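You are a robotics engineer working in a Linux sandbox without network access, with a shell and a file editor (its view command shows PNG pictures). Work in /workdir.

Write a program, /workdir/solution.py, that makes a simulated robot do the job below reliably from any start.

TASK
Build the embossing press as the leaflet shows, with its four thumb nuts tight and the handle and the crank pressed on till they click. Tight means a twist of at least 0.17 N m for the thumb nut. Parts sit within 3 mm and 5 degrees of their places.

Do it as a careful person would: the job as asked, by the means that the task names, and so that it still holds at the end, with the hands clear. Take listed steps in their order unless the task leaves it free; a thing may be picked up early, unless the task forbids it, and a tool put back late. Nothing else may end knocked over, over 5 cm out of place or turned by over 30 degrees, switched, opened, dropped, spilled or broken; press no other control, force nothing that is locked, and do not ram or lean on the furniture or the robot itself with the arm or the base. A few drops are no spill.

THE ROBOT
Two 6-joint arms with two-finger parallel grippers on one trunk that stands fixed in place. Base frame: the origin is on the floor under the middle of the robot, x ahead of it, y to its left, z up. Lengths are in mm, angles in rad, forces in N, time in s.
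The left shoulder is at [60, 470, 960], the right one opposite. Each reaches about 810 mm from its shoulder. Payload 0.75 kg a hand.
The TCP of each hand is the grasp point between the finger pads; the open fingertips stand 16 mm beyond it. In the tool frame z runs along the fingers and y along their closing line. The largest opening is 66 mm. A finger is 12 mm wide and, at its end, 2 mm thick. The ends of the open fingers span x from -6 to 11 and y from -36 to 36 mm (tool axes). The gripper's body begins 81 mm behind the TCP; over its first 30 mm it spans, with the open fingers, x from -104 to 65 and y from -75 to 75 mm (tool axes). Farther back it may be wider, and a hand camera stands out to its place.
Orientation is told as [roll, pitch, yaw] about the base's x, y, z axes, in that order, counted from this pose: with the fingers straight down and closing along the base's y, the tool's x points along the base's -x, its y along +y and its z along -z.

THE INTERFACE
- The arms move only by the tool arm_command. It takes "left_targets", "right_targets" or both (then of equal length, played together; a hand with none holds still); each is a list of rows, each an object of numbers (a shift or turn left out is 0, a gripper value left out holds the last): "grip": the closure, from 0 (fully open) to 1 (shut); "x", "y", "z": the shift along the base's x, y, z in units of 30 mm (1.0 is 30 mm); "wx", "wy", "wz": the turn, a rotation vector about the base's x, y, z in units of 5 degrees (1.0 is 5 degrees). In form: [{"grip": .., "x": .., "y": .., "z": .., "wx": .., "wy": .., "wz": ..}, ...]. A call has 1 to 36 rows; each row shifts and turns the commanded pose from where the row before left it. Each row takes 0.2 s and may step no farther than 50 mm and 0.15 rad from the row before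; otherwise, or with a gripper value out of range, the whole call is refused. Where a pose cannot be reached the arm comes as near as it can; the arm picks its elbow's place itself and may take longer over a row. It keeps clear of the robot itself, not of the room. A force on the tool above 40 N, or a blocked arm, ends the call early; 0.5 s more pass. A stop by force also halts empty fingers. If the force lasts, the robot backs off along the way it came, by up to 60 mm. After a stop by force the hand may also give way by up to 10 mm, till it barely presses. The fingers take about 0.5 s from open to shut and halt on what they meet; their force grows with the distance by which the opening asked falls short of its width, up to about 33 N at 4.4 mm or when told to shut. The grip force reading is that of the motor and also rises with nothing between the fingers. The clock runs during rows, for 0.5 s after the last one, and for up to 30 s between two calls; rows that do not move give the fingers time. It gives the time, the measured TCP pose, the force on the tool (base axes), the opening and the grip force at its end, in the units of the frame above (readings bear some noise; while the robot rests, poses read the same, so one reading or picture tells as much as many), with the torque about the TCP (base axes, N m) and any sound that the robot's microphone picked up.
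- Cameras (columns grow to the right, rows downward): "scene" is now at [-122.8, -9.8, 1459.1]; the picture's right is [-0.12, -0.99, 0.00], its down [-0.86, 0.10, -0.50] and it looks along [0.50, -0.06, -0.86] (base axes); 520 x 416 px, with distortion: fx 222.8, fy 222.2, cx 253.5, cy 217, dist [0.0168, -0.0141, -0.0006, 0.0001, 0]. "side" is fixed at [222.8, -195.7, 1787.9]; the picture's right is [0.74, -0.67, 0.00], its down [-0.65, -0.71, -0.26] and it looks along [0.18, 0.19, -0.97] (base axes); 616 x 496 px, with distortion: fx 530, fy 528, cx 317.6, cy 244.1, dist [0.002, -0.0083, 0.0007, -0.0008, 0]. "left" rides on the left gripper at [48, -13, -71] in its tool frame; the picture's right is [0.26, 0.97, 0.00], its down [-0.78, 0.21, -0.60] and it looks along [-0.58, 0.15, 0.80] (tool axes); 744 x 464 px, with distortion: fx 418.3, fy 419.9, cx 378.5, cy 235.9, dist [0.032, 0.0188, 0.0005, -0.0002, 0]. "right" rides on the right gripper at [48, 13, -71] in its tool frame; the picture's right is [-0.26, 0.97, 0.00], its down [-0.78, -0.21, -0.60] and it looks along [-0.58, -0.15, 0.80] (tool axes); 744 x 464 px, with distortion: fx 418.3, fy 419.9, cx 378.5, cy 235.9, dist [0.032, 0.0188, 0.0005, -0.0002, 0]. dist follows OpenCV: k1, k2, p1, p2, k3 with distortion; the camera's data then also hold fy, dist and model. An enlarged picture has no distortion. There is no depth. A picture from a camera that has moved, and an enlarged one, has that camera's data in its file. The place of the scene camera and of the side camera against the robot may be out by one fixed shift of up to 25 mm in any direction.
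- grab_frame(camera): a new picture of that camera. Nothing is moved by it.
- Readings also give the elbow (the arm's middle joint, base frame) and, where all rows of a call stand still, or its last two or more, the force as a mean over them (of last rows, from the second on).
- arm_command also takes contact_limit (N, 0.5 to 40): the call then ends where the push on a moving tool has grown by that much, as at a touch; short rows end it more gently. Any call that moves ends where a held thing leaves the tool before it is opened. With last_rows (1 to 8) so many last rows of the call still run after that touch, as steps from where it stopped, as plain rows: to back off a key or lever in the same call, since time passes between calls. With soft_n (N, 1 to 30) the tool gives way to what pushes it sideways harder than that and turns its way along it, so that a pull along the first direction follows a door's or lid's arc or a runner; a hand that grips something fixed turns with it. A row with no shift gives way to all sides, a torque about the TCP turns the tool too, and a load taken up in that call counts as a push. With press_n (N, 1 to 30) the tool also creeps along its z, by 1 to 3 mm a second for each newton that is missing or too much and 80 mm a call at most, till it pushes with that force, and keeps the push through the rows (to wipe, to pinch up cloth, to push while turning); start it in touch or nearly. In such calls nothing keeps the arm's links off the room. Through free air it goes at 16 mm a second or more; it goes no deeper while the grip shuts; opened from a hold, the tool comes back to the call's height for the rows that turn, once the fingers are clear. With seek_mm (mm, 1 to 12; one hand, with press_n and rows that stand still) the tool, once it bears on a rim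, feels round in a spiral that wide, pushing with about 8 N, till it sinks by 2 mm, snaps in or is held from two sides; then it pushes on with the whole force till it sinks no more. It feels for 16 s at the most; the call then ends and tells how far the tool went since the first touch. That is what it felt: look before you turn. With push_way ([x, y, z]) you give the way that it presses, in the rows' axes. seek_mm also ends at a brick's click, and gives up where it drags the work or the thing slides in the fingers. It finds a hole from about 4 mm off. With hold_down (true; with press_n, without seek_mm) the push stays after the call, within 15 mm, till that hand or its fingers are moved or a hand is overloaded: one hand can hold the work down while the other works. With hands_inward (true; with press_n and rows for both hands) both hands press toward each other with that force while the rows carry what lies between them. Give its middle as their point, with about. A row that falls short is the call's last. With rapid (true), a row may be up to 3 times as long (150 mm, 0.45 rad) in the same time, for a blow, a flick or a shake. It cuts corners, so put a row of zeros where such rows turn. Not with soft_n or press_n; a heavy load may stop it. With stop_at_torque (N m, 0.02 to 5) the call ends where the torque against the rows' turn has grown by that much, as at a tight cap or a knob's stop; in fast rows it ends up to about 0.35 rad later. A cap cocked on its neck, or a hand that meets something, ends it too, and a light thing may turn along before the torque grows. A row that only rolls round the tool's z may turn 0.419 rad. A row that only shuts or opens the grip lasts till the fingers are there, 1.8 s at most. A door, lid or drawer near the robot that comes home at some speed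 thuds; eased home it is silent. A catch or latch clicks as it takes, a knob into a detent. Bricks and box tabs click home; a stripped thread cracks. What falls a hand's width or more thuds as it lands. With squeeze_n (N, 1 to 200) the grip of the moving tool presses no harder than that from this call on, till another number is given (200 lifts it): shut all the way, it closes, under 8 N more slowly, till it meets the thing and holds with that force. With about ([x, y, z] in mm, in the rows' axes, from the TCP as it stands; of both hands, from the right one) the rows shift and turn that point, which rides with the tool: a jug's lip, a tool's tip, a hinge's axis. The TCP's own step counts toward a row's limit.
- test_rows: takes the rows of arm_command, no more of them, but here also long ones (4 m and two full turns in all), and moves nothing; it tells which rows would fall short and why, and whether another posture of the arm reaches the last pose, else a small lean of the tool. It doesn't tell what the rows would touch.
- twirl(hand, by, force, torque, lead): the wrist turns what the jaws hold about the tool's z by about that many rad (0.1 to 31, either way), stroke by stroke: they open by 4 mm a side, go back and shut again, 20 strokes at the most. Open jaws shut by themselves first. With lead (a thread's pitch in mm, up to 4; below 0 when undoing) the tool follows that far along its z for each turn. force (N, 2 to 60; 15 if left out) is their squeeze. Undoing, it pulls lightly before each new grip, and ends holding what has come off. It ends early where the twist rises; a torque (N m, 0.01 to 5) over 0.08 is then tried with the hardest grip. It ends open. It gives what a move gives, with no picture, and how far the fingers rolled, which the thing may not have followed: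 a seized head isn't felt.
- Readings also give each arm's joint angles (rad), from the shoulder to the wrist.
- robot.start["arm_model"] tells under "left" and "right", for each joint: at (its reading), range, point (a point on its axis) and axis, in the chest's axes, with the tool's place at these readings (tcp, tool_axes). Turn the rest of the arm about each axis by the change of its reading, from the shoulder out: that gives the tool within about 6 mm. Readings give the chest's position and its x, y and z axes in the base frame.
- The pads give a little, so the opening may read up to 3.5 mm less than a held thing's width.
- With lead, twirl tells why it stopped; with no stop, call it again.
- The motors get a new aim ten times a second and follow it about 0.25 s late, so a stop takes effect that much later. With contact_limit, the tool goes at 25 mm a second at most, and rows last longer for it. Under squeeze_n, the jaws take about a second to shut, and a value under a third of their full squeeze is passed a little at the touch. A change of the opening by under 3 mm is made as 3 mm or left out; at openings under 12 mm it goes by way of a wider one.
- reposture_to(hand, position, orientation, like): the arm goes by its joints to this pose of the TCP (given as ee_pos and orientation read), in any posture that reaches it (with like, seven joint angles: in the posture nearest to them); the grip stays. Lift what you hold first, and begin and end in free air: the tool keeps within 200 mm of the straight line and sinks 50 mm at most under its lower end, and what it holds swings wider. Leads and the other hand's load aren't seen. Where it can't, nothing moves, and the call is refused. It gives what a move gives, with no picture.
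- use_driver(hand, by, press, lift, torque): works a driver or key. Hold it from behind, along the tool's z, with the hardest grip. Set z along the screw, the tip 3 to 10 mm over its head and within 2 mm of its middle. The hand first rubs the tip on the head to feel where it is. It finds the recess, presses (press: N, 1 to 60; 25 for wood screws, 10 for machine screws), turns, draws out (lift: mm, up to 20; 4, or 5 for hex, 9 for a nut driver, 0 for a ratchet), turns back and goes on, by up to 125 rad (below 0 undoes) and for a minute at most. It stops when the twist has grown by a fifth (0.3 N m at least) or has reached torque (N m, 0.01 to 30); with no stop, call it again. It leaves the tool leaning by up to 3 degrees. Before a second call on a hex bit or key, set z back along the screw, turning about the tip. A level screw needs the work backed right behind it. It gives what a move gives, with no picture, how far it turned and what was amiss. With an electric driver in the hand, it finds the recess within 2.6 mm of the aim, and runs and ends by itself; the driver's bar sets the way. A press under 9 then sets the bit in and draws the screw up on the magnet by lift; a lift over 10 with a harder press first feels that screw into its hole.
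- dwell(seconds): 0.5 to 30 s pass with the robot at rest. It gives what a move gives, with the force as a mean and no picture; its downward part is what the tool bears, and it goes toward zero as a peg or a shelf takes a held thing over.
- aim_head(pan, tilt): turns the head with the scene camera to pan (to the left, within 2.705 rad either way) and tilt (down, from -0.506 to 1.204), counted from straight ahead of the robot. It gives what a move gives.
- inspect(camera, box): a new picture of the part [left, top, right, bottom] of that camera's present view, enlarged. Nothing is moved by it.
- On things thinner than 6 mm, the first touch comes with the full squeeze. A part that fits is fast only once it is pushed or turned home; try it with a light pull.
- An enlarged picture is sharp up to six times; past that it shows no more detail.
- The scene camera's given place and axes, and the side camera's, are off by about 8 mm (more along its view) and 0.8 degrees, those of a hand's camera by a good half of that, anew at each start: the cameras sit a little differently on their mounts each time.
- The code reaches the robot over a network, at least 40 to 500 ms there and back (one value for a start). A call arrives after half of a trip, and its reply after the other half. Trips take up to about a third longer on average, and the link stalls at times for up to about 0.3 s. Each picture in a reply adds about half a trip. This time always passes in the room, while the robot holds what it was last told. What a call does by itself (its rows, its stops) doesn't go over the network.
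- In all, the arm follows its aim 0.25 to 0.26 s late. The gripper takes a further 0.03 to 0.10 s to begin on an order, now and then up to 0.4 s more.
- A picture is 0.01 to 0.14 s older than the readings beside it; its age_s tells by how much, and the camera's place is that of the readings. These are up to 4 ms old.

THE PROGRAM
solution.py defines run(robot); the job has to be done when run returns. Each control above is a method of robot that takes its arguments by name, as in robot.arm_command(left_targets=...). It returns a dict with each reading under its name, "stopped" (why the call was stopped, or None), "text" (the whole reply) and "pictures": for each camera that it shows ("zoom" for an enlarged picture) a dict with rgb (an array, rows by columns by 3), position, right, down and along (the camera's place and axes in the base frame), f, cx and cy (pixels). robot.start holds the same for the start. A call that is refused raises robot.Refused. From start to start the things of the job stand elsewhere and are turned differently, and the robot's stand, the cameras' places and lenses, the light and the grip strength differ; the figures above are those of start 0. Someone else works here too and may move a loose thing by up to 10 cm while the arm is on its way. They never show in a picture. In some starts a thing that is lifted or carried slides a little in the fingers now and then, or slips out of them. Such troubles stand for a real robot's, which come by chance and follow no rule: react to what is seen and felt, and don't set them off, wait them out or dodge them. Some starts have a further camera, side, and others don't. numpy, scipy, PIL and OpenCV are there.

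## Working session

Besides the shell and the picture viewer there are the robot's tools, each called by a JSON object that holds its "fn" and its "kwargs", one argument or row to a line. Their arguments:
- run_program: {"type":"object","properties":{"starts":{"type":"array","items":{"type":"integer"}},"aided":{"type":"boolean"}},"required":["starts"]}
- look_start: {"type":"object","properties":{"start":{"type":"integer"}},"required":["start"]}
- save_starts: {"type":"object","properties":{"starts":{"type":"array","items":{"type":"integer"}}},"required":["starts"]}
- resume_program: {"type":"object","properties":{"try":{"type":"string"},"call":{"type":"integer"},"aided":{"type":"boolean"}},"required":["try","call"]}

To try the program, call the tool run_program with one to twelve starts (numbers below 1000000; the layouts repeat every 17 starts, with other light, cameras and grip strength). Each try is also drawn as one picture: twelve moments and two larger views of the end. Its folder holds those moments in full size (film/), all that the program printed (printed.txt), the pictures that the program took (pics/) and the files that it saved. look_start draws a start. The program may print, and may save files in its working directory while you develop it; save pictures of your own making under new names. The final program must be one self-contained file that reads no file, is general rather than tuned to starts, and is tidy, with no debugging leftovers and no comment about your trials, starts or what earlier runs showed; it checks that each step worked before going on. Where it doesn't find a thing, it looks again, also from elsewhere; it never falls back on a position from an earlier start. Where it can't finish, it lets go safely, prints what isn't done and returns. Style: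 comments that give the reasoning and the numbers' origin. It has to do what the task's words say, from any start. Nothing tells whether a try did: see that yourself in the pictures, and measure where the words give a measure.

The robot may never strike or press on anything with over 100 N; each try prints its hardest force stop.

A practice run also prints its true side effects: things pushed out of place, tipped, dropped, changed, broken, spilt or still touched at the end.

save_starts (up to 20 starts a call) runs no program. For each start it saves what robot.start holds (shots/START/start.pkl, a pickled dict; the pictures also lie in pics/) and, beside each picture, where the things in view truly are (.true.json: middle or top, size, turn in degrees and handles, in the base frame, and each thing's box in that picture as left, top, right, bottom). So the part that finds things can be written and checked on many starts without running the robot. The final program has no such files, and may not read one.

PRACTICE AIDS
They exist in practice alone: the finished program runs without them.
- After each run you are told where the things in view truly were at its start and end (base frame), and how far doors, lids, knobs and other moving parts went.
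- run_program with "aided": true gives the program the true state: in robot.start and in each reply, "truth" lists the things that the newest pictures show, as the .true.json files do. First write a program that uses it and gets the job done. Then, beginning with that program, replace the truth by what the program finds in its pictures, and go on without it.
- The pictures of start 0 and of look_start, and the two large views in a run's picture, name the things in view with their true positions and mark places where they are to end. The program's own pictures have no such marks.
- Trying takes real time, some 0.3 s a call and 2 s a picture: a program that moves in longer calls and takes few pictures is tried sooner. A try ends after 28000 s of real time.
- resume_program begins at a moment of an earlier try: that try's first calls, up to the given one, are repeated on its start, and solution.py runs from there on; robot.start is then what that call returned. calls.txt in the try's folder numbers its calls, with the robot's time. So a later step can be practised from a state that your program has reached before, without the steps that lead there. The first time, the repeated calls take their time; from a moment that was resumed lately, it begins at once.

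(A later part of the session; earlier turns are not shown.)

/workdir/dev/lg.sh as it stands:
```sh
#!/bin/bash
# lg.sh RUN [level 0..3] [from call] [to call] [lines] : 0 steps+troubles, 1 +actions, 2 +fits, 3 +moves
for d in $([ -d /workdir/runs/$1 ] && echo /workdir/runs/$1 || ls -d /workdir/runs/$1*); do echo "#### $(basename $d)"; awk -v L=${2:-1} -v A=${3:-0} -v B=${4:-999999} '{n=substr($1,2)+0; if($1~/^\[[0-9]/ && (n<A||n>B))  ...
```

```bash
cd /workdir && ls runs | tail -20 && dev/lg.sh 049 1 0 999 40 | cut -c1-170
```

```text
047_start45
047_start47
047_start48
048_start24
048_start25
048_start26
048_start27
048_start29
048_start34
048_start35
048_start36
048_start38
048_start45
048_start47
048_start48
049_start1
049_start16
049_start36
049_start4
049_start45
#### 049_start1
[4 5s] fingers left 0.5 [54.6 -11.8 -79.8]
[6 7s] fingers left 0.8 [54.5 -11.5 -79.8]
[12 17s] fingers right 0.5 [47.2 14.3 -69.5]
[14 19s] fingers right 0.8 [47.2 14 -69.9]
[22 25s] lost [] base [572.8 -92.1 740] -90
[22 25s] == STEP 0 calibrate None cpu 17
[36 77s] == STEP 1 get None cpu 18
[36 77s] shove handle22 [684.1 122.4 748.3]
[36 77s] !! there is no way to take the handle @ get>fetch
[38 86s] refind base0 [580.4 -67.3 795]
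[39 86s] found [580.2 -67.4 795] up [-0 -0 1]
[39 86s] shove handle22 [684.2 122.7 748.3]
[39 86s] !! there is no way to take the handle @ get>fetch
[41 95s] refind base0 [580.2 -67.4 795]
[42 95s] found [580.2 -67.3 794.9] up [-0 -0 1]
[42 95s] shove handle22 [684.1 122.8 748.3]
[42 95s] !! there is no way to take the handle @ get>fetch
[44 104s] refind base0 [580.2 -67.3 794.9]
[45 104s] found [580.1 -67.3 794.9] up [-0 -0 1]
[45 104s] shove handle22 [684.1 122.8 748.3]
[45 104s] !! there is no way to take the handle @ get>fetch
[47 112s] refind base0 [580.1 -67.3 794.9]
[48 112s] found [580.1 -67.2 794.9] up [-0 -0 1]
[48 112s] shove handle22 [684.1 122.8 748.3]
[48 112s] !! there is no way to take the handle @ get>fetch
[50 120s] refind base0 [580.1 -67.2 794.9]
[51 120s] found [580.1 -67.2 794.9] up [-0 -0 1]
[51 120s] shove handle22 [684.1 122.9 748.3]
[51 120s] !! there is no way to take the handle @ get>fetch
[53 129s] refind base0 [580.1 -67.2 794.9]
[54 129s] found [580.1 -67.2 794.9] up [-0 -0 1]
[54 129s] shove handle22 [684.1 122.9 748.3]
[54 129s] !! there is no way to take the handle @ get>fetch
[54 129s] == FAILED there is no way to take the handle
#### 049_start16
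[4 5s] fingers left 0.5 [50.5 -16 -73.8]
[6 6s] fingers left 1.1 [50.5 -15.6 -74]
[12 16s] fingers right 0.5 [48.9 8.2 -69.3]
[14 18s] fingers right 0.7 [48.8 7.9 -69.5]
[22 23s] lost [] base [450.5 -125.7 740] 29
[22 23s] == STEP 0 calibrate None cpu 17
[36 76s] == STEP 1 get None cpu 18
[36 76s] shove handle22 [600.1 47.3 748.7]
[36 76s] !! there is no way to take the handle @ get>fetch
[38 85s] refind base0 [434.1 -130.7 795]
[39 85s] found [433.8 -130.7 795] up [-0 0 1]
[39 85s] shove handle22 [600 47.3 748.7]
[39 85s] !! there is no way to take the handle @ get>fetch
[41 93s] refind base0 [433.8 -130.7 795]
[42 93s] found [433.7 -130.7 794.9] up [-0 0 1]
[42 93s] shove handle22 [599.9 47.3 748.7]
[42 93s] !! there is no way to take the handle @ get>fetch
[44 101s] refind base0 [433.7 -130.7 794.9]
[45 101s] found [433.6 -130.6 794.9] up [-0 0 1]
[45 101s] take handle22 left lean 32 sw 0 at [599.9 47.4 748.7] room -2.5
[52 117s] shut want 37.5 F[-2 1 0] w37.8 miss [0.2 -0.3 -0.5 -0.1 -0.1 0]
[54 119s] put_down left [330.1 356.1 747]
[59 129s] let_go left F[-5 2 13] w37.8
[65 136s] == DONE cpu 43
#### 049_start36
[4 6s] fingers left 0.6 [52.1 -13.1 -72.8]
[6 8s] fingers left 0.8 [52.1 -12.7 -73.1]
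[12 18s] fingers right 0.5 [40.7 8.2 -61.6]
[14 20s] fingers right 0.7 [40.6 7.9 -61.7]
[22 27s] lost ['frame', 'frame', 'feed plate', 'feed plate', 'brass roller', 'steel roller', 'nut', 'nut', 'nut', 'nut'] base [447.4 -63.4 740] -177
[22 27s] == STEP 0 calibrate None cpu 24
[36 90s] == STEP 1 get None cpu 26
[36 90s] shove handle12 [579.6 306.2 758.8]
[38 97s] fit l handle q 0.34 n 37 d [-9.3 -14.3 5.3 -1.6 1.8 -0.2]
[43 109s] !! there is no way to take the handle @ get>fetch
[44 110s] let_go left F[3 -1 0] w22.0
[50 118s] refind base0 [447 -65.2 795]
[52 121s] found [446.5 -65.2 795.1] up [0 0 1]
[52 121s] refind handle12 [582.9 306.2 758.8]
[53 121s] fit s handle q 0.24 n 124 d [-2.1 1.6 1.3 0.3 -0.7 -0.8]
[54 121s] found [514.7 243.9 764.8] up [-0 0 1]
[54 121s] shove handle12 [514.7 243.9 764.8]
[56 128s] fit l handle q 0.40 n 63 d [5.9 -6.8 8.6 -0.5 -0.8 -0.1]
[61 140s] !! there is no way to take the handle @ get>fetch
[62 141s] let_go left F[-3 1 -0] w22.0
[68 149s] refind base0 [446.5 -65.2 795.1]
[70 152s] found [446.6 -65.4 795.2] up [-0 0 1]
[70 152s] refind handle12 [514.8 243.6 764.8]
[71 152s] fit s handle q 0.29 n 105 d [0 0.1 -0 -0 0 -0.1]
[75 152s] found [597.2 70.7 747.2] up [-0.2 1 -0]
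[75 152s] take handle12 left lean 21 sw 0 at [597.2 70.7 747.2] room 1.7
[83 177s] shut want 37.5 F[-4 4 1] w38.0 miss [-0.2 -0.2 0.4 -0.2 0.1 0]
[85 179s] put_down left [327.5 227.9 753]
[90 189s] let_go left F[-1 1 5] w38.0
[96 196s] == DONE cpu 38
#### 049_start4
[4 6s] fingers left 0.5 [46.2 -17.3 -72.1]
[6 8s] fingers left 0.8 [46.2 -16.8 -72.3]
[12 19s] fingers right 0.6 [48.9 7.8 -69.3]
[14 21s] fingers right 0.7 [48.8 7.6 -69.5]
[22 29s] lost [] base [475.1 -74.7 740] -89
[22 29s] == STEP 0 calibrate None cpu 17
[36 87s] == STEP 1 get None cpu 19
[36 87s] shove handle22 [610.1 58 747.7]
[36 87s] !! there is no way to take the handle @ get>fetch
[38 95s] refind base0 [476.4 -63.7 795]
[39 95s] found [476.3 -63.9 795] up [0 -0 1]
[39 95s] shove handle22 [609.5 58.1 747.7]
[39 95s] !! there is no way to take the handle @ get>fetch
[41 103s] refind base0 [476.3 -63.9 795]
[42 103s] found [476.1 -64 795] up [0 -0 1]
[42 103s] shove handle22 [609.4 58.1 747.7]
[42 103s] !! there is no way to take the handle @ get>fetch
[44 111s] refind base0 [476.1 -64 795]
[45 111s] found [476.2 -63.8 795] up [0 -0 1]
[45 111s] shove handle22 [609.3 58.2 747.7]
[45 111s] !! there is no way to take the handle @ get>fetch
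[47 119s] refind base0 [476.2 -63.8 795]
[48 119s] found [476.1 -63.9 795] up [0 -0 1]
[48 119s] shove handle22 [609.3 58.2 747.7]
[48 119s] !! there is no way to take the handle @ get>fetch
[50 126s] refind base0 [476.1 -63.9 795]
[51 126s] found [476.2 -63.8 795] up [0 -0 1]
[51 126s] shove handle22 [609.3 58.2 747.7]
[51 126s] !! there is no way to take the handle @ get>fetch
[53 134s] refind base0 [476.2 -63.8 795]
[54 134s] found [476 -63.9 795] up [0 -0 1]
[54 134s] shove handle22 [609.3 58.2 747.7]
[54 134s] !! there is no way to take the handle @ get>fetch
[54 134s] == FAILED there is no way to take the handle
#### 049_start45
[4 5s] fingers left 0.5 [44.7 -10.4 -62.4]
[6 6s] fingers left 0.8 [44.7 -9.8 -62.5]
[12 16s] fingers right 0.6 [40.9 14.2 -69.1]
[14 18s] fingers right 0.7 [40.8 14 -69.3]
[22 24s] lost [] base [500.7 -20.1 739.9] 122
[22 24s] == STEP 0 calibrate None cpu 17
[37 78s] == STEP 1 get None cpu 19
[37 78s] shove handle22 [758.1 223 746.5]
[37 78s] !! there is no way to take the handle @ get>fetch
[39 85s] refind base0 [506.1 -21.8 794.9]
[40 85s] found [505.6 -21.7 794.9] up [-0 0 1]
[40 85s] shove handle22 [758.5 222.9 746.5]
[40 85s] !! there is no way to take the handle @ get>fetch
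[42 91s] refind base0 [505.6 -21.7 794.9]
[43 91s] found [505.5 -21.6 794.9] up [-0 0 1]
[43 91s] shove handle22 [758.4 223 746.5]
[43 91s] !! there is no way to take the handle @ get>fetch
[45 97s] refind base0 [505.5 -21.6 794.9]
[46 97s] found [505.4 -21.6 794.9] up [-0 0 1]
[46 97s] shove handle22 [758.4 223 746.5]
[46 97s] !! there is no way to take the handle @ get>fetch
[48 104s] refind base0 [505.4 -21.6 794.9]
[49 104s] found [505.3 -21.6 794.9] up [-0 0 1]
[49 104s] shove handle22 [758.4 223 746.5]
[49 104s] !! there is no way to take the handle @ get>fetch
[51 110s] refind base0 [505.3 -21.6 794.9]
[52 110s] found [505.3 -21.6 794.9] up [-0 0 1]
[52 110s] shove handle22 [758.3 223 746.5]
[52 110s] !! there is no way to take the handle @ get>fetch
[54 116s] refind base0 [505.3 -21.6 794.9]
[55 116s] found [505.3 -21.6 794.9] up [-0 0 1]
[55 116s] shove handle22 [758.3 223 746.5]
[55 116s] !! there is no way to take the handle @ get>fetch
[55 116s] == FAILED there is no way to take the handle
```

```bash
cd /workdir && cp -r src src_049 && wc -l src/*.py && cat src/j_hands.py
```

```text
   233 src/a_geom.py
   133 src/b_shapes.py
   321 src/c_vision.py
    72 src/d_chain.py
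   115 src/e_belief.py
   229 src/f_arm.py
   124 src/g_sight.py
   130 src/h_survey.py
   314 src/i_plan.py
   382 src/j_hands.py
   143 src/k_base.py
   229 src/l_fit.py
   209 src/m_job.py
  2634 total


# ----------------------------------------------------------------------------------------------
# Ways to hold each part, and plans that bring it from where it lies to where it belongs. Where no
# grasp suits both ends, the part is set down on the way and taken anew, by either arm.
# ----------------------------------------------------------------------------------------------

PAD = np.array([3.65, 0, 12])       # the middle of where the fingertips touch, in the tool's axes
STEEPEST = 70 * DEG                 # at more lean the hand's body comes too near the table
ALL_ROUND, FROM_ABOVE = np.arange(-180, 180, 7.5), np.arange(-60, 61, 7.5)
# What a part may do in the fingers: creep, slide a little, or swing round.
SLIPS = spread(0.2, 0.2, 0.3, 0.3), spread(2, 3, 3, 3), spread(4, 6, 10, 6)


class Grasp:
    """The tool's pose in a part's axes: its pads at a point, closing along y when yaw is 0,
    leaning about the closing line, and tipped across it (degrees)."""

    def __init__(self, point, width, yaw=0.0, lean=0.0, tip=0.0, cost=0.0, pad=PAD):
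        axes = rot(Z * yaw * DEG) @ DOWN @ rot(X * tip * DEG) @ rot(Y * lean * DEG)
        self.T, self.width, self.cost = pose(point, axes) @ pose(-pad), width, cost


def pinches(axis, width, points, cost=0.0, tips=(0, -5, 5, -10, 10), leans=ALL_ROUND):
    """Grasps on two flat faces across an axis. The fingers' faces slant by 5.6 degrees, so a small tip is harmless."""
    return [Grasp(point, width, 90 * (axis is X) + half, lean, (90 + half) * (axis is Z) + tip, cost + (tip / 6) ** 2)
            for point in points for half in (0, 180) for tip in tips for lean in leans]


def round_pinches(width, points, depth, tips, leans=FROM_ABOVE, cost=0.0):
    """Grasps on a rod along x, with the pads that far past its axis."""
    return [Grasp(point, width, half, lean, tip, cost, PAD - Z * depth)
            for point in points for half in (0, 180) for tip in tips for lean in leans]


def roller_grasps(width):
    return (round_pinches(width, [ORIGIN], 4, range(-30, 31, 10))
            + round_pinches(width, [ORIGIN], 1, range(-50, 51, 5), FROM_ABOVE[4:-4], 1))


def plate_grasps(side):
    """An upright finger would meet the brass roller, so the hand is tipped away from it, just so
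    far that it shuts along the diagonal of the plate's section: that gives the plate no twist."""
    return [Grasp((0, 0, 36), 44.7, half, lean, 13 * side, pad=PAD - 2 * Z) for half in (0, 180) for lean in FROM_ABOVE[3:-3]]


GRASPS = {
    "frame": pinches(X, 16, [(0, b * STUD_Y, 55) for b in SIDES]) + pinches(Y, 22.8, [(0, b * 24.6, 60) for b in SIDES], 1),
    "block": pinches(X, 23.2, [(0, 0, 14)]) + pinches(X, 23.2, [(0, 0, 16.5)], 0.5) + pinches(Y, 34, [(0, 0, 14)], 6, [0]),
    "pad": pinches(X, 23.2, [(0, 0, 9)], leans=FROM_ABOVE) + pinches(X, 23.2, [(0, 0, 6)], 1)
           + pinches(Y, 34, [(a * 9, 0, 6) for a in SIDES], 6, [0]),
    "steel roller": roller_grasps(27),
    "brass roller": roller_grasps(26.4),
    "guard": pinches(Y, 41, [(0, 0, 62), (0, 0, 68)]) + pinches(X, 17, [(0, b * 18, 70) for b in SIDES], 3, [0]),
    "feed plate": plate_grasps(1) + plate_grasps(-1) + pinches(Y, 44, [(0, 0, 35)], leans=FROM_ABOVE)
                  + pinches(Y, 44, [(x, 0, 36) for x in (0, -20, 20)], 2, [0])
                  + pinches(Y, 14, [(a * FEED_X, 0, 14) for a in SIDES], 4)
                  + pinches(Z, 10, [(a * 18, b * 14, 36) for a, b in PAIRS], 2),
    "bridge": pinches(Y, 44, [(0, 0, 3)], leans=FROM_ABOVE) + pinches(Y, 44, [(0, 0, 5)], 0.3, leans=FROM_ABOVE),
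    "nut": [Grasp((0, 0, 6.5 + abs(lean) / 20), 23.6, yaw, lean) for yaw in range(0, 360, 15) for lean in FROM_ABOVE]
           + [Grasp((0, 0, 9), 23.6, yaw, lean, cost=2) for yaw in range(0, 360, 30) for lean in ALL_ROUND],
    "handle": pinches(Y, 14, [(0, 0, 26)], leans=FROM_ABOVE)
              + pinches(Z, 9.7, [(x, 2 * b, 26) for x in (0, -8, 8, -15, 15) for b in SIDES], tips=(0, -7, 7))
              + pinches(Z, 37.5, [(a * 30, b, 12.25) for a, b in PAIRS], 4, [0])
              + pinches(X, 15.6, [(a * 30, b, z) for a, b in PAIRS for z in (4, 6, 8)], tips=[0]),
    "crank": pinches(Y, 16, [(11, 0, 0)], leans=ALL_ROUND[12:-11])
             + round_pinches(15.6, [(36, 0, -33)], -1, range(-180, 180, 10)),
}
# Which side may be up when a part is set down, if not just its top.
STANDS = {"frame": [Z, X, -X, Y, -Y], "block": [Z, Y, -Y, X, -Z], "pad": [Z, Y, X], "guard": [Z, X, -X],
          "handle": [Y, -Y], **{kind: RESTS[kind] for kind in ("nut", "crank", "feed plate")}}
FINGER_CORNERS, PALM_CORNERS = corners_of(fingers(0)), corners_of(PALM)


@functools.cache
def grasps_for(kind):
    """Those grasps in which the hand meets the part with its pads alone."""
    part = cloud(SHAPES[kind], 2)
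    return [grasp for grasp in GRASPS[kind] if gap(fingers(grasp.width + 4) + PALM, grasp.T, part) > 0]


class Halt:
    """A pose at which a part is taken or let go, and the shift by which it leaves or comes."""

    def __init__(self, T, away=30 * Z, spare=9.0, toll=0.0, floor=TABLE, swing=0):
        self.T, self.poses, self.floor, self.swing = T, np.array([T, shifted(T, away)]), floor, swing
        self.spare, self.toll = spare + 0.5 * abs(swing), toll     # how far the fingers must be able to open, and a cost
        self.known_for = self.over_floor = self.costs = None       # what the grasps cost here, once worked out

    def askew(self, grips):
        """The fingers may come askew by the swing (degrees), and turn the part by shutting."""
        R = rot(self.T[2, :3] * self.swing * DEG)
        pads, turned = grips[..., :3, :3] @ PAD + grips[..., :3, 3], pose(axes=R) @ grips
        turned[..., :3, 3] += pads - pads @ R.T
        return turned

    def tool(self, grasp):
        return self.T @ self.askew(grasp.T)

    def floor_room(self, grips, widths):
        up = self.T[2] @ grips
        tips = (up[:, :3] @ FINGER_CORNERS.T).min(1) - np.abs(up[:, 1]) * (widths + self.spare) / 2
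        return up[:, 3] - self.floor + np.minimum(tips, (up[:, :3] @ PALM_CORNERS.T).min(1) - 8)


def cramp(room):
    """The cost of having only so much room; the soft arm puts up with a little overlap."""
    return np.where(room > -2.5, 2 * np.maximum(1.5 - room, 0), np.inf)


def cheapest(costs, tolls, goals, legs):
    """The cheapest way from halt 0 to one of the halts 1 to goals, given what each hold costs at
    each halt: its cost, and for each leg the first halt, the hold and the last halt."""
    spent = np.array([0] + [np.inf] * (len(costs) - 1), costs.dtype)
    ways, best = [[]] * len(costs), (np.inf, [])
    for _ in range(legs):
        reached = np.r_[0, np.flatnonzero(spent + tolls.min() < best[0])]
        taken = spent[reached, None] + costs[reached]
        brought = taken.min(0) + costs
        holds, spent = brought.argmin(1), brought.min(1) + tolls
        sources = reached[taken[:, holds].argmin(0)]
        ways = [ways[source] + [(source, hold, halt)] for halt, (source, hold) in enumerate(zip(sources, holds))]
        best = min(best, *zip(spent[1:1 + goals], ways[1:]), key=lambda way: way[0])
        spent[:1 + goals] = np.inf
    return best


def hand_room(obstacles, T, opening):
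    """The hand's clearance; its body is less well placed than its fingertips and wants 6 mm more."""
    return min(obstacles.clearance(fingers(opening), T), obstacles.clearance(PALM, T) - 6)


class Floor:
    """How far each place on the table is from its edges and from the given things, in cells of 2 mm."""

    def __init__(self, survey, things):
        cells = WORKPLACE[0] + 2 * np.mgrid[:310, :620, :1].T[0]
        behind = cells[..., 0] > max(tray_.corners[:, 0].max() for tray_ in survey.trays)      # not the job's room
        free = (survey.on_table(cells) & ~behind).astype(np.uint8).copy()
        for thing in (thing for thing in things if not thing.lost):
            cv2.fillConvexPoly(free, cv2.convexHull(((thing.corners - WORKPLACE[0])[:, :2] / 2).astype(np.int32)), 0)
        self.distance = 2 * (cv2.distanceTransform(free, cv2.DIST_L2, 5) - cv2.distanceTransform(1 - free, cv2.DIST_L2, 5))

    def room(self, x, y):
        return self.distance[np.clip((y - WORKPLACE[0, 1]) / 2, 0, 619).astype(int),
                             np.clip((x - WORKPLACE[0, 0]) / 2, 0, 309).astype(int)]


class Hands(Mover):
    def __init__(self, robot):
        super().__init__(robot)
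        self.setbacks = 0
        self.homes = {}     # where each part was first taken from, as it can always go back there

    def liking(self, grasps):
        """The grasps' own costs, shuffled a little after a setback so that another is tried."""
        return np.array([grasp.cost for grasp in grasps]) + self.chance.random(len(grasps)) * min(self.setbacks, 3)

    def holding_costs(self, poses, grips, extra):
        """For each arm and each of the grips (tool poses), what it costs to hold a thing at all these poses."""
        leans = lean_of(poses[0] @ grips)
        usable = (leans < STEEPEST) & np.isfinite(extra)
        tools = poses[:, None] @ grips[usable]
        tools = np.r_[tools, backed(tools[:1], 55)]
        costs = np.full((2, len(grips)), np.inf)
        for row, arm in zip(costs, self.arms):
            q, room = arm.postures(tools)
            jumps = np.where(np.abs(q - q[0]).max((0, 2), initial=0) < 2.5, 0, np.inf)    # round the end of a joint's range
            row[usable] = strain(q, room).max(0) + jumps + 2 * leans[usable] + 2 * leans[usable] ** 2
        return costs + extra

    def spots(self, part, *shun):
        """A few free and level places to set the part down at, in all turns that fit there. The far
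        part of the left tray and all of the right one bear holders, so they aren't used."""
        floor = Floor(self, [p for p in (*self.parts, *shun) if p not in (part, self.table, self.trays[0])])
        places = np.mgrid[280:660:15, -300:560:15, :1].reshape(3, -1).T
        stands = [resting(part.kind, up, ORIGIN, yaw * DEG) for up in STANDS.get(part.kind, [Z]) for yaw in range(0, 360, 20)]
        outline = np.r_[corners_of(part.solids)[::2], cloud(part.solids, 8)[:, :3]]
        feet = [apply(T, outline) for T in stands]
        rooms = np.array([floor.room(places[:, :1] + foot[:, 0], places[:, 1:2] + foot[:, 1]).min(1) for foot in feet]).T
        far = np.max([norm((places - arm.chain.shoulder)[:, :2]) for arm in self.arms], axis=0)
        chosen, halts = {}, []
        for index in np.argsort(0.15 * far - np.minimum(rooms, 45).mean(1)):
            place = places[index]
            if len(chosen) == 10 or any(norm(place - other) < 60 for other in chosen.values()):
                continue
            for k in np.flatnonzero(rooms[index] > 15):
                level, plain = self.ground(place + 1.1 * feet[k])
                if plain and (level == TABLE or apply(inv(self.trays[0].T), place + feet[k])[:, 0].max() < 50):
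                    chosen[index], toll = place, 0.06 * max(45 - rooms[index, k], 0)
                    halts.append(Halt(shifted(stands[k], place + Z * level), toll=toll, floor=level))
        return halts

    def plan(self, part, goals, spots=(), swing=0):
        """The cost of the best way to one of the goals, and its first leg: arm, grasp and where it ends.
        Clearances are slow to work out, so only those of the way that looks best are, till it stays best."""
        grasps, halts = list(grasps_for(part.kind)), [Halt(part.T, swing=swing), *goals, *spots]
        checked = {(0, len(grasps))}
        if part.holder in self.arms:
            grasps.append(Grasp(ORIGIN, part.holder.opening + 1))
            grasps[-1].T = inv(part.local)
        grips, widths = np.array([grasp.T for grasp in grasps]), np.array([grasp.width for grasp in grasps])
        own = self.liking(grasps)
        for halt in halts:
            if halt.known_for != (len(grips), grips[-1].tobytes()):
                halt.known_for, halt.over_floor = (len(grips), grips[-1].tobytes()), cramp(halt.floor_room(grips, widths))
                halt.costs = self.holding_costs(halt.poses, halt.askew(grips), halt.over_floor)
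        costs = np.array([halt.costs + own / 2 for halt in halts], np.float32)
        costs[0, :, widths + halts[0].spare > WIDEST] = np.inf
        if part.kind == "crank":        # held by its knob, it hides the shaft from the hand's camera
            costs[1:1 + len(goals), :, (grips @ np.r_[PAD, 1])[:, 2] < -20] += 15
        if part.holder in self.arms:
            costs[0] = np.inf
            costs[0, self.arms.index(part.holder), -1] = 0
            costs[1:1 + len(goals), :, -1] += 2 * part.holder.slip + 6 * self.setbacks     # a fresh grasp may do better
        obstacles, tolls = [self.obstacles(), self.obstacles(part)], np.array([8 + halt.toll for halt in halts], np.float32)
        while len(checked) < 2500:
            total, legs = cheapest(costs.reshape(len(halts), -1), tolls, len(goals), 4 if spots else 1)
            fresh = {(halt, hold % len(grasps)) for first, hold, last in legs for halt in (first, last)} - checked
            if not legs:
                break
            if not fresh:
                side, index = divmod(legs[0][1], len(grasps))
                return total, self.arms[side], grasps[index], halts[legs[0][2]]
            if len(checked) > 20:       # in a tight place, the next best grasps there are checked in one go
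                fresh |= {(halt, index) for halt, _ in fresh for index in np.argsort(costs[halt].min(0))[:12]} - checked
            for halt, index in fresh:
                grasp = grasps[index]
                room = hand_room(obstacles[min(halt, 1)], halts[halt].tool(grasp), grasp.width + halts[halt].spare)
                costs[halt, :, index] += max(cramp(room) - min(halts[halt].over_floor[index], 8) - 2 * (halt > len(goals)), 0)
            checked |= fresh
        return np.inf, None, None, None

    def fetch(self, parts, goals):
        """Get the handiest of these parts into a grasp that suits one of the goals: gives the arm and that goal."""
        for _ in range(6):
            (cost, *leg), part = min(((self.plan(part, goals), part) for part in parts), key=lambda p: p[0][0])
            swing, spots = 0, self.spots(part) + self.homes.get(part, []) if cost > 20 else ()      # two easy legs cost 20
            for angle in (0, -15, 15, -30, 30, -45, 45):
                if cost > (45 if angle else 20):
                    other, *first = self.plan(part, goals, spots, angle)
                    if other + abs(angle) / 3 < cost:
                        cost, leg, swing = other + abs(angle) / 3, first, angle
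            if cost == np.inf or part.misses > 3:
                if part.holder in self.arms:
                    self.set_aside(part.holder)
                else:
                    self.shove(part)
                break
            arm, grasp, halt = leg
            if arm.held is not part:
                self.take(arm, part, grasp, swing)
            if halt in goals:
                return arm, halt
            self.put_down(arm, halt.T)
            parts = [part]
        raise Trouble(f"there is no way to take the {parts[0].kind}")

    def shove(self, part):
        """Move a part that no grasp suits with the shut fingertips, toward an arm and into the open.
        They push it from behind, or press on its nearest end if it is too flat to tip over."""
        arm = min(self.arms, key=lambda a: norm(a.chain.shoulder - part.middle))
        outward = unit((part.middle - arm.chain.shoulder) * (1, 1, 0))
        everything, others, dots = self.obstacles(), self.obstacles(part), cloud(part.body)
        leans = np.array([flat_pose(0, 0, 0, np.arctan2(outward[1], outward[0])) @ turn(-Y * lean * DEG) @ pose(axes=DOWN)
                          @ pose(-PAD) for lean in range(-20, 61, 2)])
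        low, high = part.corners.min(0), part.corners.max(0)
        core = np.mgrid[tuple(map(slice, low, high, [2] * 3))].reshape(3, -1).T
        end = min(core[depth_in(part.body, core) > 3], key=lambda point: point @ (outward - Z), default=part.middle)
        pushes = []
        for way, across in (rot(Z * angle * DEG).T[:2] for angle in range(0, 360, 20)):
            starts = [(end + 2 * outward + 7 * Z, 4)] * int(high[2] - low[2] < 26)
            for offset in range(-30, 31, 15):
                met = np.abs((dots[:, :3] - part.middle) @ across - offset) < dots[:, 3] + 4
                if met.sum() > 4:
                    behind = ((part.middle - dots[met, :3]) @ way + dots[met, 3]).max() + 14
                    starts.append((np.r_[part.middle[:2], max(part.middle[2], low[2] + 8)] + offset * across - behind * way, 0))
            loss = 5 * way @ outward - 3 * others.clearance(part.solids, shifted(part.T, 30 * way + 2 * Z))
            for start, force in starts:
                tools = np.array([pose(start), pose(start + 55 * way)])[:, None] @ leans
                costs = 0.3 * strain(*arm.postures(tools)).max(0) + 4 * lean_of(leans)
                pushes.append((costs.min() + loss + 2 * self.chance.random(), force, *tools[:, costs.argmin()]))
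        for cost, force, start, goal in sorted(pushes, key=lambda push: push[0]):
            if cost < np.inf and hand_room(everything, shifted(start, 2 * force * Z), 0) > 1 and all(
                    hand_room(others, T, 0) > 1 for T in np.linspace(start, goal, 5)):
                self.travel(arm, backed(start, 55), WIDEST)
                spot = apply(inv(part.T) @ start, PAD)
                self.glance(arm.camera, part, NUDGED, spread(5, 3, 6, 8))
                start, goal = [within_reach(arm, shifted(T, apply(part.T, spot) - apply(start, PAD))) for T in (start, goal)]
                arm.grip(0)
                arm.slide(backed(start, 15), pitch=5)
                part.lost, part.misses = True, 0
                for T in (start, goal):
                    arm.slide(T, pitch=4, free=False, push=-force * Z)
                return arm.slide(within_reach(arm, shifted(backed(goal, 30), 30 * Z)), opening=WIDEST / 3)

    def standoff(self, arm, T):
        """A pose behind T at which the fingers can open wide, so that the camera sees what is between them."""
        obstacles = self.obstacles()
        poses = [backed(T, distance) for distance in (55, 75, 100, 40)]
        return max(poses, key=lambda P: min(hand_room(obstacles, P, WIDEST), 8)
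                   + 100 * (arm.reaches(P) and arm.line(arm.postures(P)[0], T) is not None))

    def close_on(self, arm, part, grasp, swing=0):
        """Look at the part from nearby, go in round it, and shut the fingers."""
        planned = Halt(part.T, swing=swing).tool(grasp)
        self.travel(arm, self.standoff(arm, planned), WIDEST)
        part.misses += part is not self.base
        # A shiny part may show poorly from close by, so it is trusted when it has just been found again.
        vouched, self.vouched = part is self.vouched and (part.solids[0].colour != "black" or part.misses > 3), None
        if not self.glance(arm.camera, part, NUDGED, spread(5, 3, 6, 8)) and not vouched:
            self.lose(part)
        halt, obstacles = Halt(part.T, swing=swing), self.obstacles()
        goal = halt.tool(grasp)
        spare = max(halt.spare + np.array([5, 2, -1]), key=lambda s: min(hand_room(obstacles, goal, grasp.width + s), 2))
        if hand_room(obstacles, goal, grasp.width + spare) < -3 or norm(goal[:3, 3] - planned[:3, 3]) > 25:
            raise Trouble(f"the {part.kind} lies otherwise than it seemed")
        arm.slide(backed(goal, max(norm(arm.T[:3, 3] - goal[:3, 3]) - 15, 25)), pitch=5, opening=grasp.width + spare)
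        arm.slide(backed(goal, 2), pitch=5)
        arm.settle(goal, 0.9)
        arm.grip(0, FULL_SQUEEZE)
        if abs(arm.opening + 1 - grasp.width) > 3.5:        # the pads give by about 1 mm
            self.belief.unsettle(part, SHOVED)
            part.lost = part.misses > 1
            raise Trouble(f"the fingers missed the {part.kind}")
        part.misses = 0

    def take(self, arm, part, grasp, swing):
        self.close_on(arm, part, grasp, swing)
        self.homes.setdefault(part, [Halt(part.T @ like, toll=2) for like in LIKE.get(part.kind, [np.eye(4)])])
        T = Halt(part.T, swing=swing).tool(grasp) @ inv(grasp.T)
        self.belief.put(part, T, spread(1.2 + abs(swing) / 10, 1, 2, 2), arm)
        arm.held, arm.grasp, arm.width = part, grasp, arm.opening
        self.lift(arm)
        self.glance(arm.camera, part, *SLIPS)

    def lift(self, arm, way=Z):
        """Draw the held part straight out till it is free to go to all sides."""
        part, obstacles = arm.held, self.obstacles(arm.held)
        around = [shifted(part.T, (a * 12, b * 12, 0)) for a, b in PAIRS]
        rise = next((h for h in range(25, 125, 10)
                     if all(obstacles.clearance(part.solids, shifted(T, way * h)) > 6 for T in around)), 125)
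        arm.slide(within_reach(arm, shifted(arm.T, way * rise)), pitch=4, free=False)

    def let_go(self, arm):
        """Take the strain off, open a little, and draw the fingers back before they open wide."""
        arm.held = None
        arm.relax()
        arm.grip(arm.opening + 7)
        goal = within_reach(arm, self.standoff(arm, arm.T))
        arm.slide(within_reach(arm, backed(arm.T, 20)), pitch=4, free=False)
        arm.slide(goal)
        arm.grip(WIDEST)

    def put_down(self, arm, T):
        part = arm.held
        self.travel(arm, within_reach(arm, shifted(T, Z * 25) @ inv(part.local)))
        self.glance(arm.camera, part, *SLIPS)
        arm.settle(shifted(T, Z * 8) @ inv(part.local), 2)
        arm.slide(shifted(T, -Z * 1.5) @ inv(part.local), pitch=2.5, free=False)
        self.belief.put(part, T, spread(2, 0.5, 0.5, 3))
        self.let_go(arm)
        if not self.glance(arm.camera, part, NUDGED, spread(6, 1, 3, 12)):
            self.lose(part)

    def set_aside(self, arm):
        """Lay down a part whose place in the fingers isn't known: lower it at a free spot till it bears."""
        part = arm.held
        reach = norm(part.corners - apply(arm.T, PAD)).max()
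        lowest = np.array([flat_pose(*apply(spot.T, middle_of(part.solids))[:2], spot.floor + TIP + 2,
                                     yaw_of(spot.T @ inv(part.local) @ pose(axes=DOWN))) @ pose(axes=DOWN)
                           for spot in self.spots(part) + self.homes[part]])
        costs = sum(strain(*arm.postures(pose(Z * height) @ lowest)) for height in (0, reach))
        goal = lowest[np.argmin(costs + 1e-3 * np.arange(len(costs)))]
        self.travel(arm, shifted(goal, Z * reach))
        for height in np.arange(0, reach, 6)[::-1]:
            arm.slide(shifted(goal, Z * height), pitch=3, free=False)
            if arm.T[2, 3] > goal[2, 3] + height + 5:
                break
        self.belief.put(part, part.T, SHOVED)
        part.lost = True
        self.let_go(arm)
```

```bash
cd /workdir && cat src/h_survey.py && ls runs/049_start36/pics | head -40 && dev/lg.sh 049_start36 2 0 36 60 | cut -c1-170
```

```text
# ----------------------------------------------------------------------------------------------
# Finding things whose place isn't known: colour patches suggest places, the outline in colour
# picks the likely turns, and the edges decide.
# ----------------------------------------------------------------------------------------------

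# The colour by which a kind is spotted, and about how wide (mm) that patch is.
MARKS = {"base": ("teal", 130), "tray": ("wood", 250), "frame": ("teal", 40), "guard": ("red", 35),
         "bridge": ("teal", 65), "feed plate": ("white", 50), "brass roller": ("brass", 35),
         "steel roller": ("white", 16), "crank": ("red", 18), "block": ("bronze", 32), "nut": ("yellow", 23),
         "handle": ("black", 24), "pad": ("black", 24)}
RAISED = {"bridge": 9, "steel roller": 1, "brass roller": 1}      # by their holders on the tray
WORKPLACE = np.array([(x, y, TABLE) for x in (220, 830) for y in (-640, 600)])     # as far as the arms reach


class Survey(Sight):
    def __init__(self, robot):
        super().__init__(robot)
        self.head = self.base = self.table = None
        self.trays = []

    def on_table(self, points, margin=0.0):
        inside = ((points[..., :2] > WORKPLACE[0, :2]) & (points[..., :2] < WORKPLACE[-1, :2])).all(-1)
        return inside if self.table is None else inside & (apply(inv(self.table.T), points)[..., 0] > margin)

    def ground(self, points):
        """The height of what lies under these points, and whether that is one plain surface."""
        for tray_ in self.trays:
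            local = apply(inv(tray_.T), points)[:, :2]
            beyond = (np.abs(local) - (155, 130)).max(1)
            if beyond.min() < 3:
                plain = beyond.max() < -6 and all(norm(local - s.middle[:2]).min() > 15 for s in tray_.solids[5:])
                return TABLE + TRAY_FLOOR * (beyond < 0).mean(), plain
        return TABLE, True

    def leeway(self, solids, T, across, yaw):
        """The doubt about a shape that lies at about T. One end may lie on a tray's rim, 10 mm over the table."""
        corners = apply(T, corners_of(solids))
        level, plain = self.ground(corners)
        if plain or solids[0].colour == "wood":
            return spread(across, 0.3, 0.2, yaw)
        return spread(across, 3, (TABLE + 10 - level) / norm(corners - corners.mean(0)).max() / DEG, yaw)

    def search(self, view, kind, count, rests=1, thing=None):
        """Poses at which the view shows a thing of this kind that isn't known yet, with scores up to 2."""
        view.T = view.camera.T
        colour, width = MARKS[kind]
        solids = SHAPES[kind] + [s for p in self.parts if thing and p.holder is thing for s in placed(p.solids, p.local)]
        screens = self.in_front(view, thing)
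        colours = Colours(view, screens)
        floor = view.on_level(np.mgrid[:view.size[0], :view.size[1]].T, TABLE + 10)
        scale = view.f / norm(floor[view.size[1] // 2, view.size[0] // 2] - view.eye)
        mark = corners_of([s for s in solids if s.colour == colour])
        reach = int(0.8 * scale * norm(mark - mark.mean(0)).max())
        found = []
        for pixel in colours.patches(colour, width * scale, self.on_table(floor, -10), count + 4):
            guesses = []
            level = self.ground(floor[None, pixel[1], pixel[0]])[0]
            level += RAISED.get(kind, 0) * (level > TABLE)
            for up in RESTS.get(kind, [Z])[:rests]:
                period = 360 / len(LIKE.get(kind, [0])) if abs(up[2]) == 1 else 360
                for yaw in np.arange(0, period, 30 if period < 90 else 7.5) * DEG:
                    T = resting(kind, up, Z * level, yaw)
                    spot = apply(T, mark.mean(0))
                    guesses.append(colours.match(solids, shifted(T, view.on_level(pixel, spot[2]) - spot), reach))
            guesses.sort(key=lambda guess: -guess[0])
            guesses = [guess for guess in guesses[:40] if guess[0] > max(0.38, guesses[0][0] - 0.15)]
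            if guesses:
                near = near_sight(view, screens, apply(guesses[0][1], corners_of(solids)))
                guesses.sort(key=lambda guess: -guess[0] - 2 * rough_fit(view, solids, guess[1], near, 6)[2])
                found.append(max((self.weigh(view, colours, solids, T, near) for _, T in guesses[:2 + rests]),
                                 key=lambda weighed: weighed[0]))
        return found

    def weigh(self, view, colours, solids, T, screens):
        """Fit a guess to the edges, and score it by edges and colours."""
        doubt = self.leeway(solids, T, 5, 3) + self.belief.doubt(Thing(None, T), view.camera)
        fit = locate(view, solids, T, doubt, screens, 6)
        return fit.quality + colours.match(solids, fit.T)[0], fit.T, T

    def best_found(self, views, kind, count, rests=1, thing=None):
        """Of what the views show, the best few that don't overlap: each with its view, fit and guess."""
        found = [(score, view, T, guess) for view in views for score, T, guess in self.search(view, kind, count, rests, thing)]
        chosen = []
        for score, view, T, guess in sorted(found, key=lambda f: -f[0]):
            if score > (1.25 if kind in ("nut", "feed plate") else 1.1) and all(gap(SHAPES[kind], T, cloud(placed(SHAPES[kind], c[1]), 3)) > 3
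                                    or norm(T[:3, 3] - c[1][:3, 3]) > 0.8 * MARKS[kind][1] for c in chosen):
                chosen.append((view, T, guess))
        return chosen[:count]

    def adopt(self, thing, view, T, guess):
        """Take a found pose for the thing, and learn from the view about both the thing and the camera."""
        doubt = self.leeway(thing.solids, guess, 60, 20)
        self.belief.put(thing, guess, doubt)
        doubt = self.belief.doubt(thing, view.camera)
        fit = refine(view, thing.solids, T, guess, doubt, self.screens(view, thing), spread(1, 1, 1, 1))
        fit.T = view.camera.T @ inv(view.T) @ fit.T
        self.belief.learn(thing, view.camera, fit)
        return thing

    def new_part(self, kind, T=np.eye(4), cov=np.eye(6)):
        self.parts.append(self.belief.add(Thing(kind, T), cov))
        return self.parts[-1]

    def of_kind(self, kind):
        return [part for part in self.parts if part.kind == kind]

    def take_stock(self, views, wanted, rests=1):
        """Find the wanted things that aren't known yet."""
        for kind, count in wanted.items():
            missing = count - len(self.of_kind(kind))
            if missing > 0:
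                for found in self.best_found(views, kind, missing, max(rests, 2 * (kind == "handle"))):
                    self.adopt(self.new_part(kind), *found)

    def furniture(self, tiles, wide):
        """Find the two trays, and from them the table's near edge and the leaflet behind them."""
        self.take_stock(tiles, {"tray": 2})
        self.trays = sorted(self.of_kind("tray"), key=lambda t: -t.T[1, 3])
        if len(self.trays) < 2:
            raise Trouble("the trays aren't both in sight")
        for tray_ in self.trays:
            tray_.local = flat_pose(*tray_.T[:3, 3], wrap(yaw_of(tray_.T), np.pi))
        self.trays[0].kind = "small parts' tray"
        self.trays[0].solids = SHAPES[self.trays[0].kind]
        between = pose(np.mean([t.T[:3, 3] for t in self.trays], axis=0))
        self.table = self.new_part("table", shifted(between, -X * 205), spread(12, 0.01, 0.01, 1))
        self.see(tiles[1:2], self.table)
        self.see([wide], self.new_part("leaflet", shifted(between, X * 220), spread(25, 0.1, 0.1, 4)))
000_left.json
000_left.png
000_right.json
000_right.png
000_scene.json
000_scene.png
000_side.json
000_side.png
005_zoom.json
005_zoom.png
007_zoom.json
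007_zoom.png
015_zoom.json
015_zoom.png
017_zoom.json
017_zoom.png
022_scene.json
022_scene.png
023_zoom.json
023_zoom.png
024_zoom.json
024_zoom.png
025_zoom.json
025_zoom.png
026_zoom.json
026_zoom.png
029_zoom.json
029_zoom.png
031_zoom.json
031_zoom.png
034_zoom.json
034_zoom.png
038_zoom.json
038_zoom.png
040_zoom.json
040_zoom.png
043_zoom.json
043_zoom.png
048_zoom.json
048_zoom.png
#### 049_start36
[4 6s] fingers left 0.6 [52.1 -13.1 -72.8]
[6 8s] fingers left 0.8 [52.1 -12.7 -73.1]
[12 18s] fingers right 0.5 [40.7 8.2 -61.6]
[14 20s] fingers right 0.7 [40.6 7.9 -61.7]
[22 27s] search base ['1.26@[449 -60]', '1.27@[450 -60]']
[22 27s] search tray ['1.43@[458 211]', '0.69@[571 200]']
[22 27s] search tray ['1.25@[469 -385]', '0.72@[571 -381]', '0.76@[432 -403]']
[22 27s] fit s table q 0.99 n 58 d [-2.4 0.6 0 -0 0 0.5]
[22 27s] fit s leaflet q 0.75 n 182 d [12.1 -26.5 -1.8 0 0.2 -7.3]
[22 27s] search guard ['1.75@[566 180]', '1.75@[561 179]', '1.75@[561 179]', '1.72@[571 182]']
[22 27s] search bridge ['1.30@[457 -390]', '1.31@[457 -390]', '1.31@[457 -390]']
[22 27s] search feed plate ['0.83@[752 531]', '0.83@[747 531]', '0.83@[748 531]', '0.79@[594 530]']
[22 27s] search steel roller ['0.78@[739 505]', '0.78@[740 505]', '0.68@[700 487]', '0.72@[724 498]', '0.53@[469 423]']
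[22 27s] search steel roller ['0.74@[668 -390]']
[22 27s] search crank ['1.22@[428 163]']
[22 27s] search block ['1.56@[474 115]', '1.68@[457 179]', '1.58@[473 240]', '1.55@[472 303]']
[22 27s] search block ['0.95@[386 -496]', '0.94@[586 -274]', '0.92@[571 -335]', '0.89@[399 -269]', '0.79@[415 -489]', '0.79@[449 -492]']
[22 27s] search handle ['1.20@[585 248]', '1.25@[587 308]', '1.17@[533 248]']
[22 27s] search pad ['1.34@[636 263]', '1.15@[575 322]', '1.02@[565 318]', '0.91@[545 247]']
[22 27s] search feed plate ['0.83@[753 531]', '0.83@[747 531]', '0.83@[747 531]', '0.86@[585 573]']
[22 27s] search steel roller ['0.78@[740 505]', '0.78@[739 505]', '0.68@[701 487]', '0.71@[724 498]', '0.53@[469 423]']
[22 27s] search steel roller ['0.90@[630 125]', '0.71@[632 102]', '0.88@[630 134]', '0.69@[626 100]', '0.89@[629 125]']
[22 27s] search steel roller ['0.74@[668 -390]']
[22 27s] lost ['frame', 'frame', 'feed plate', 'feed plate', 'brass roller', 'steel roller', 'nut', 'nut', 'nut', 'nut'] base [447.4 -63.4 740] -177
[22 27s] == STEP 0 calibrate None cpu 24
[24 55s] fit l base q 0.79 n 547 d [-22.5 -14.6 1.8 -2 1.9 -0.3]
[26 60s] fit l base q 0.76 n 568 d [-0.3 2.2 0.1 0.2 -0.2 -0.1]
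[28 65s] fit l base q 0.85 n 571 d [-0.6 -0.9 0.9 -0.1 0 -0.1]
[31 73s] fit r base q 0.85 n 574 d [-5.9 -17.5 -0.7 -1 0.5 -2]
[33 77s] fit r base q 0.82 n 605 d [0.6 -0.2 1 -0.2 -0.1 0.1]
[35 83s] fit r base q 0.89 n 606 d [-1.7 -0.5 -0.5 -0.1 0.3 0]
[36 90s] == STEP 1 get None cpu 26
[36 90s] shove handle12 [579.6 306.2 758.8]
```

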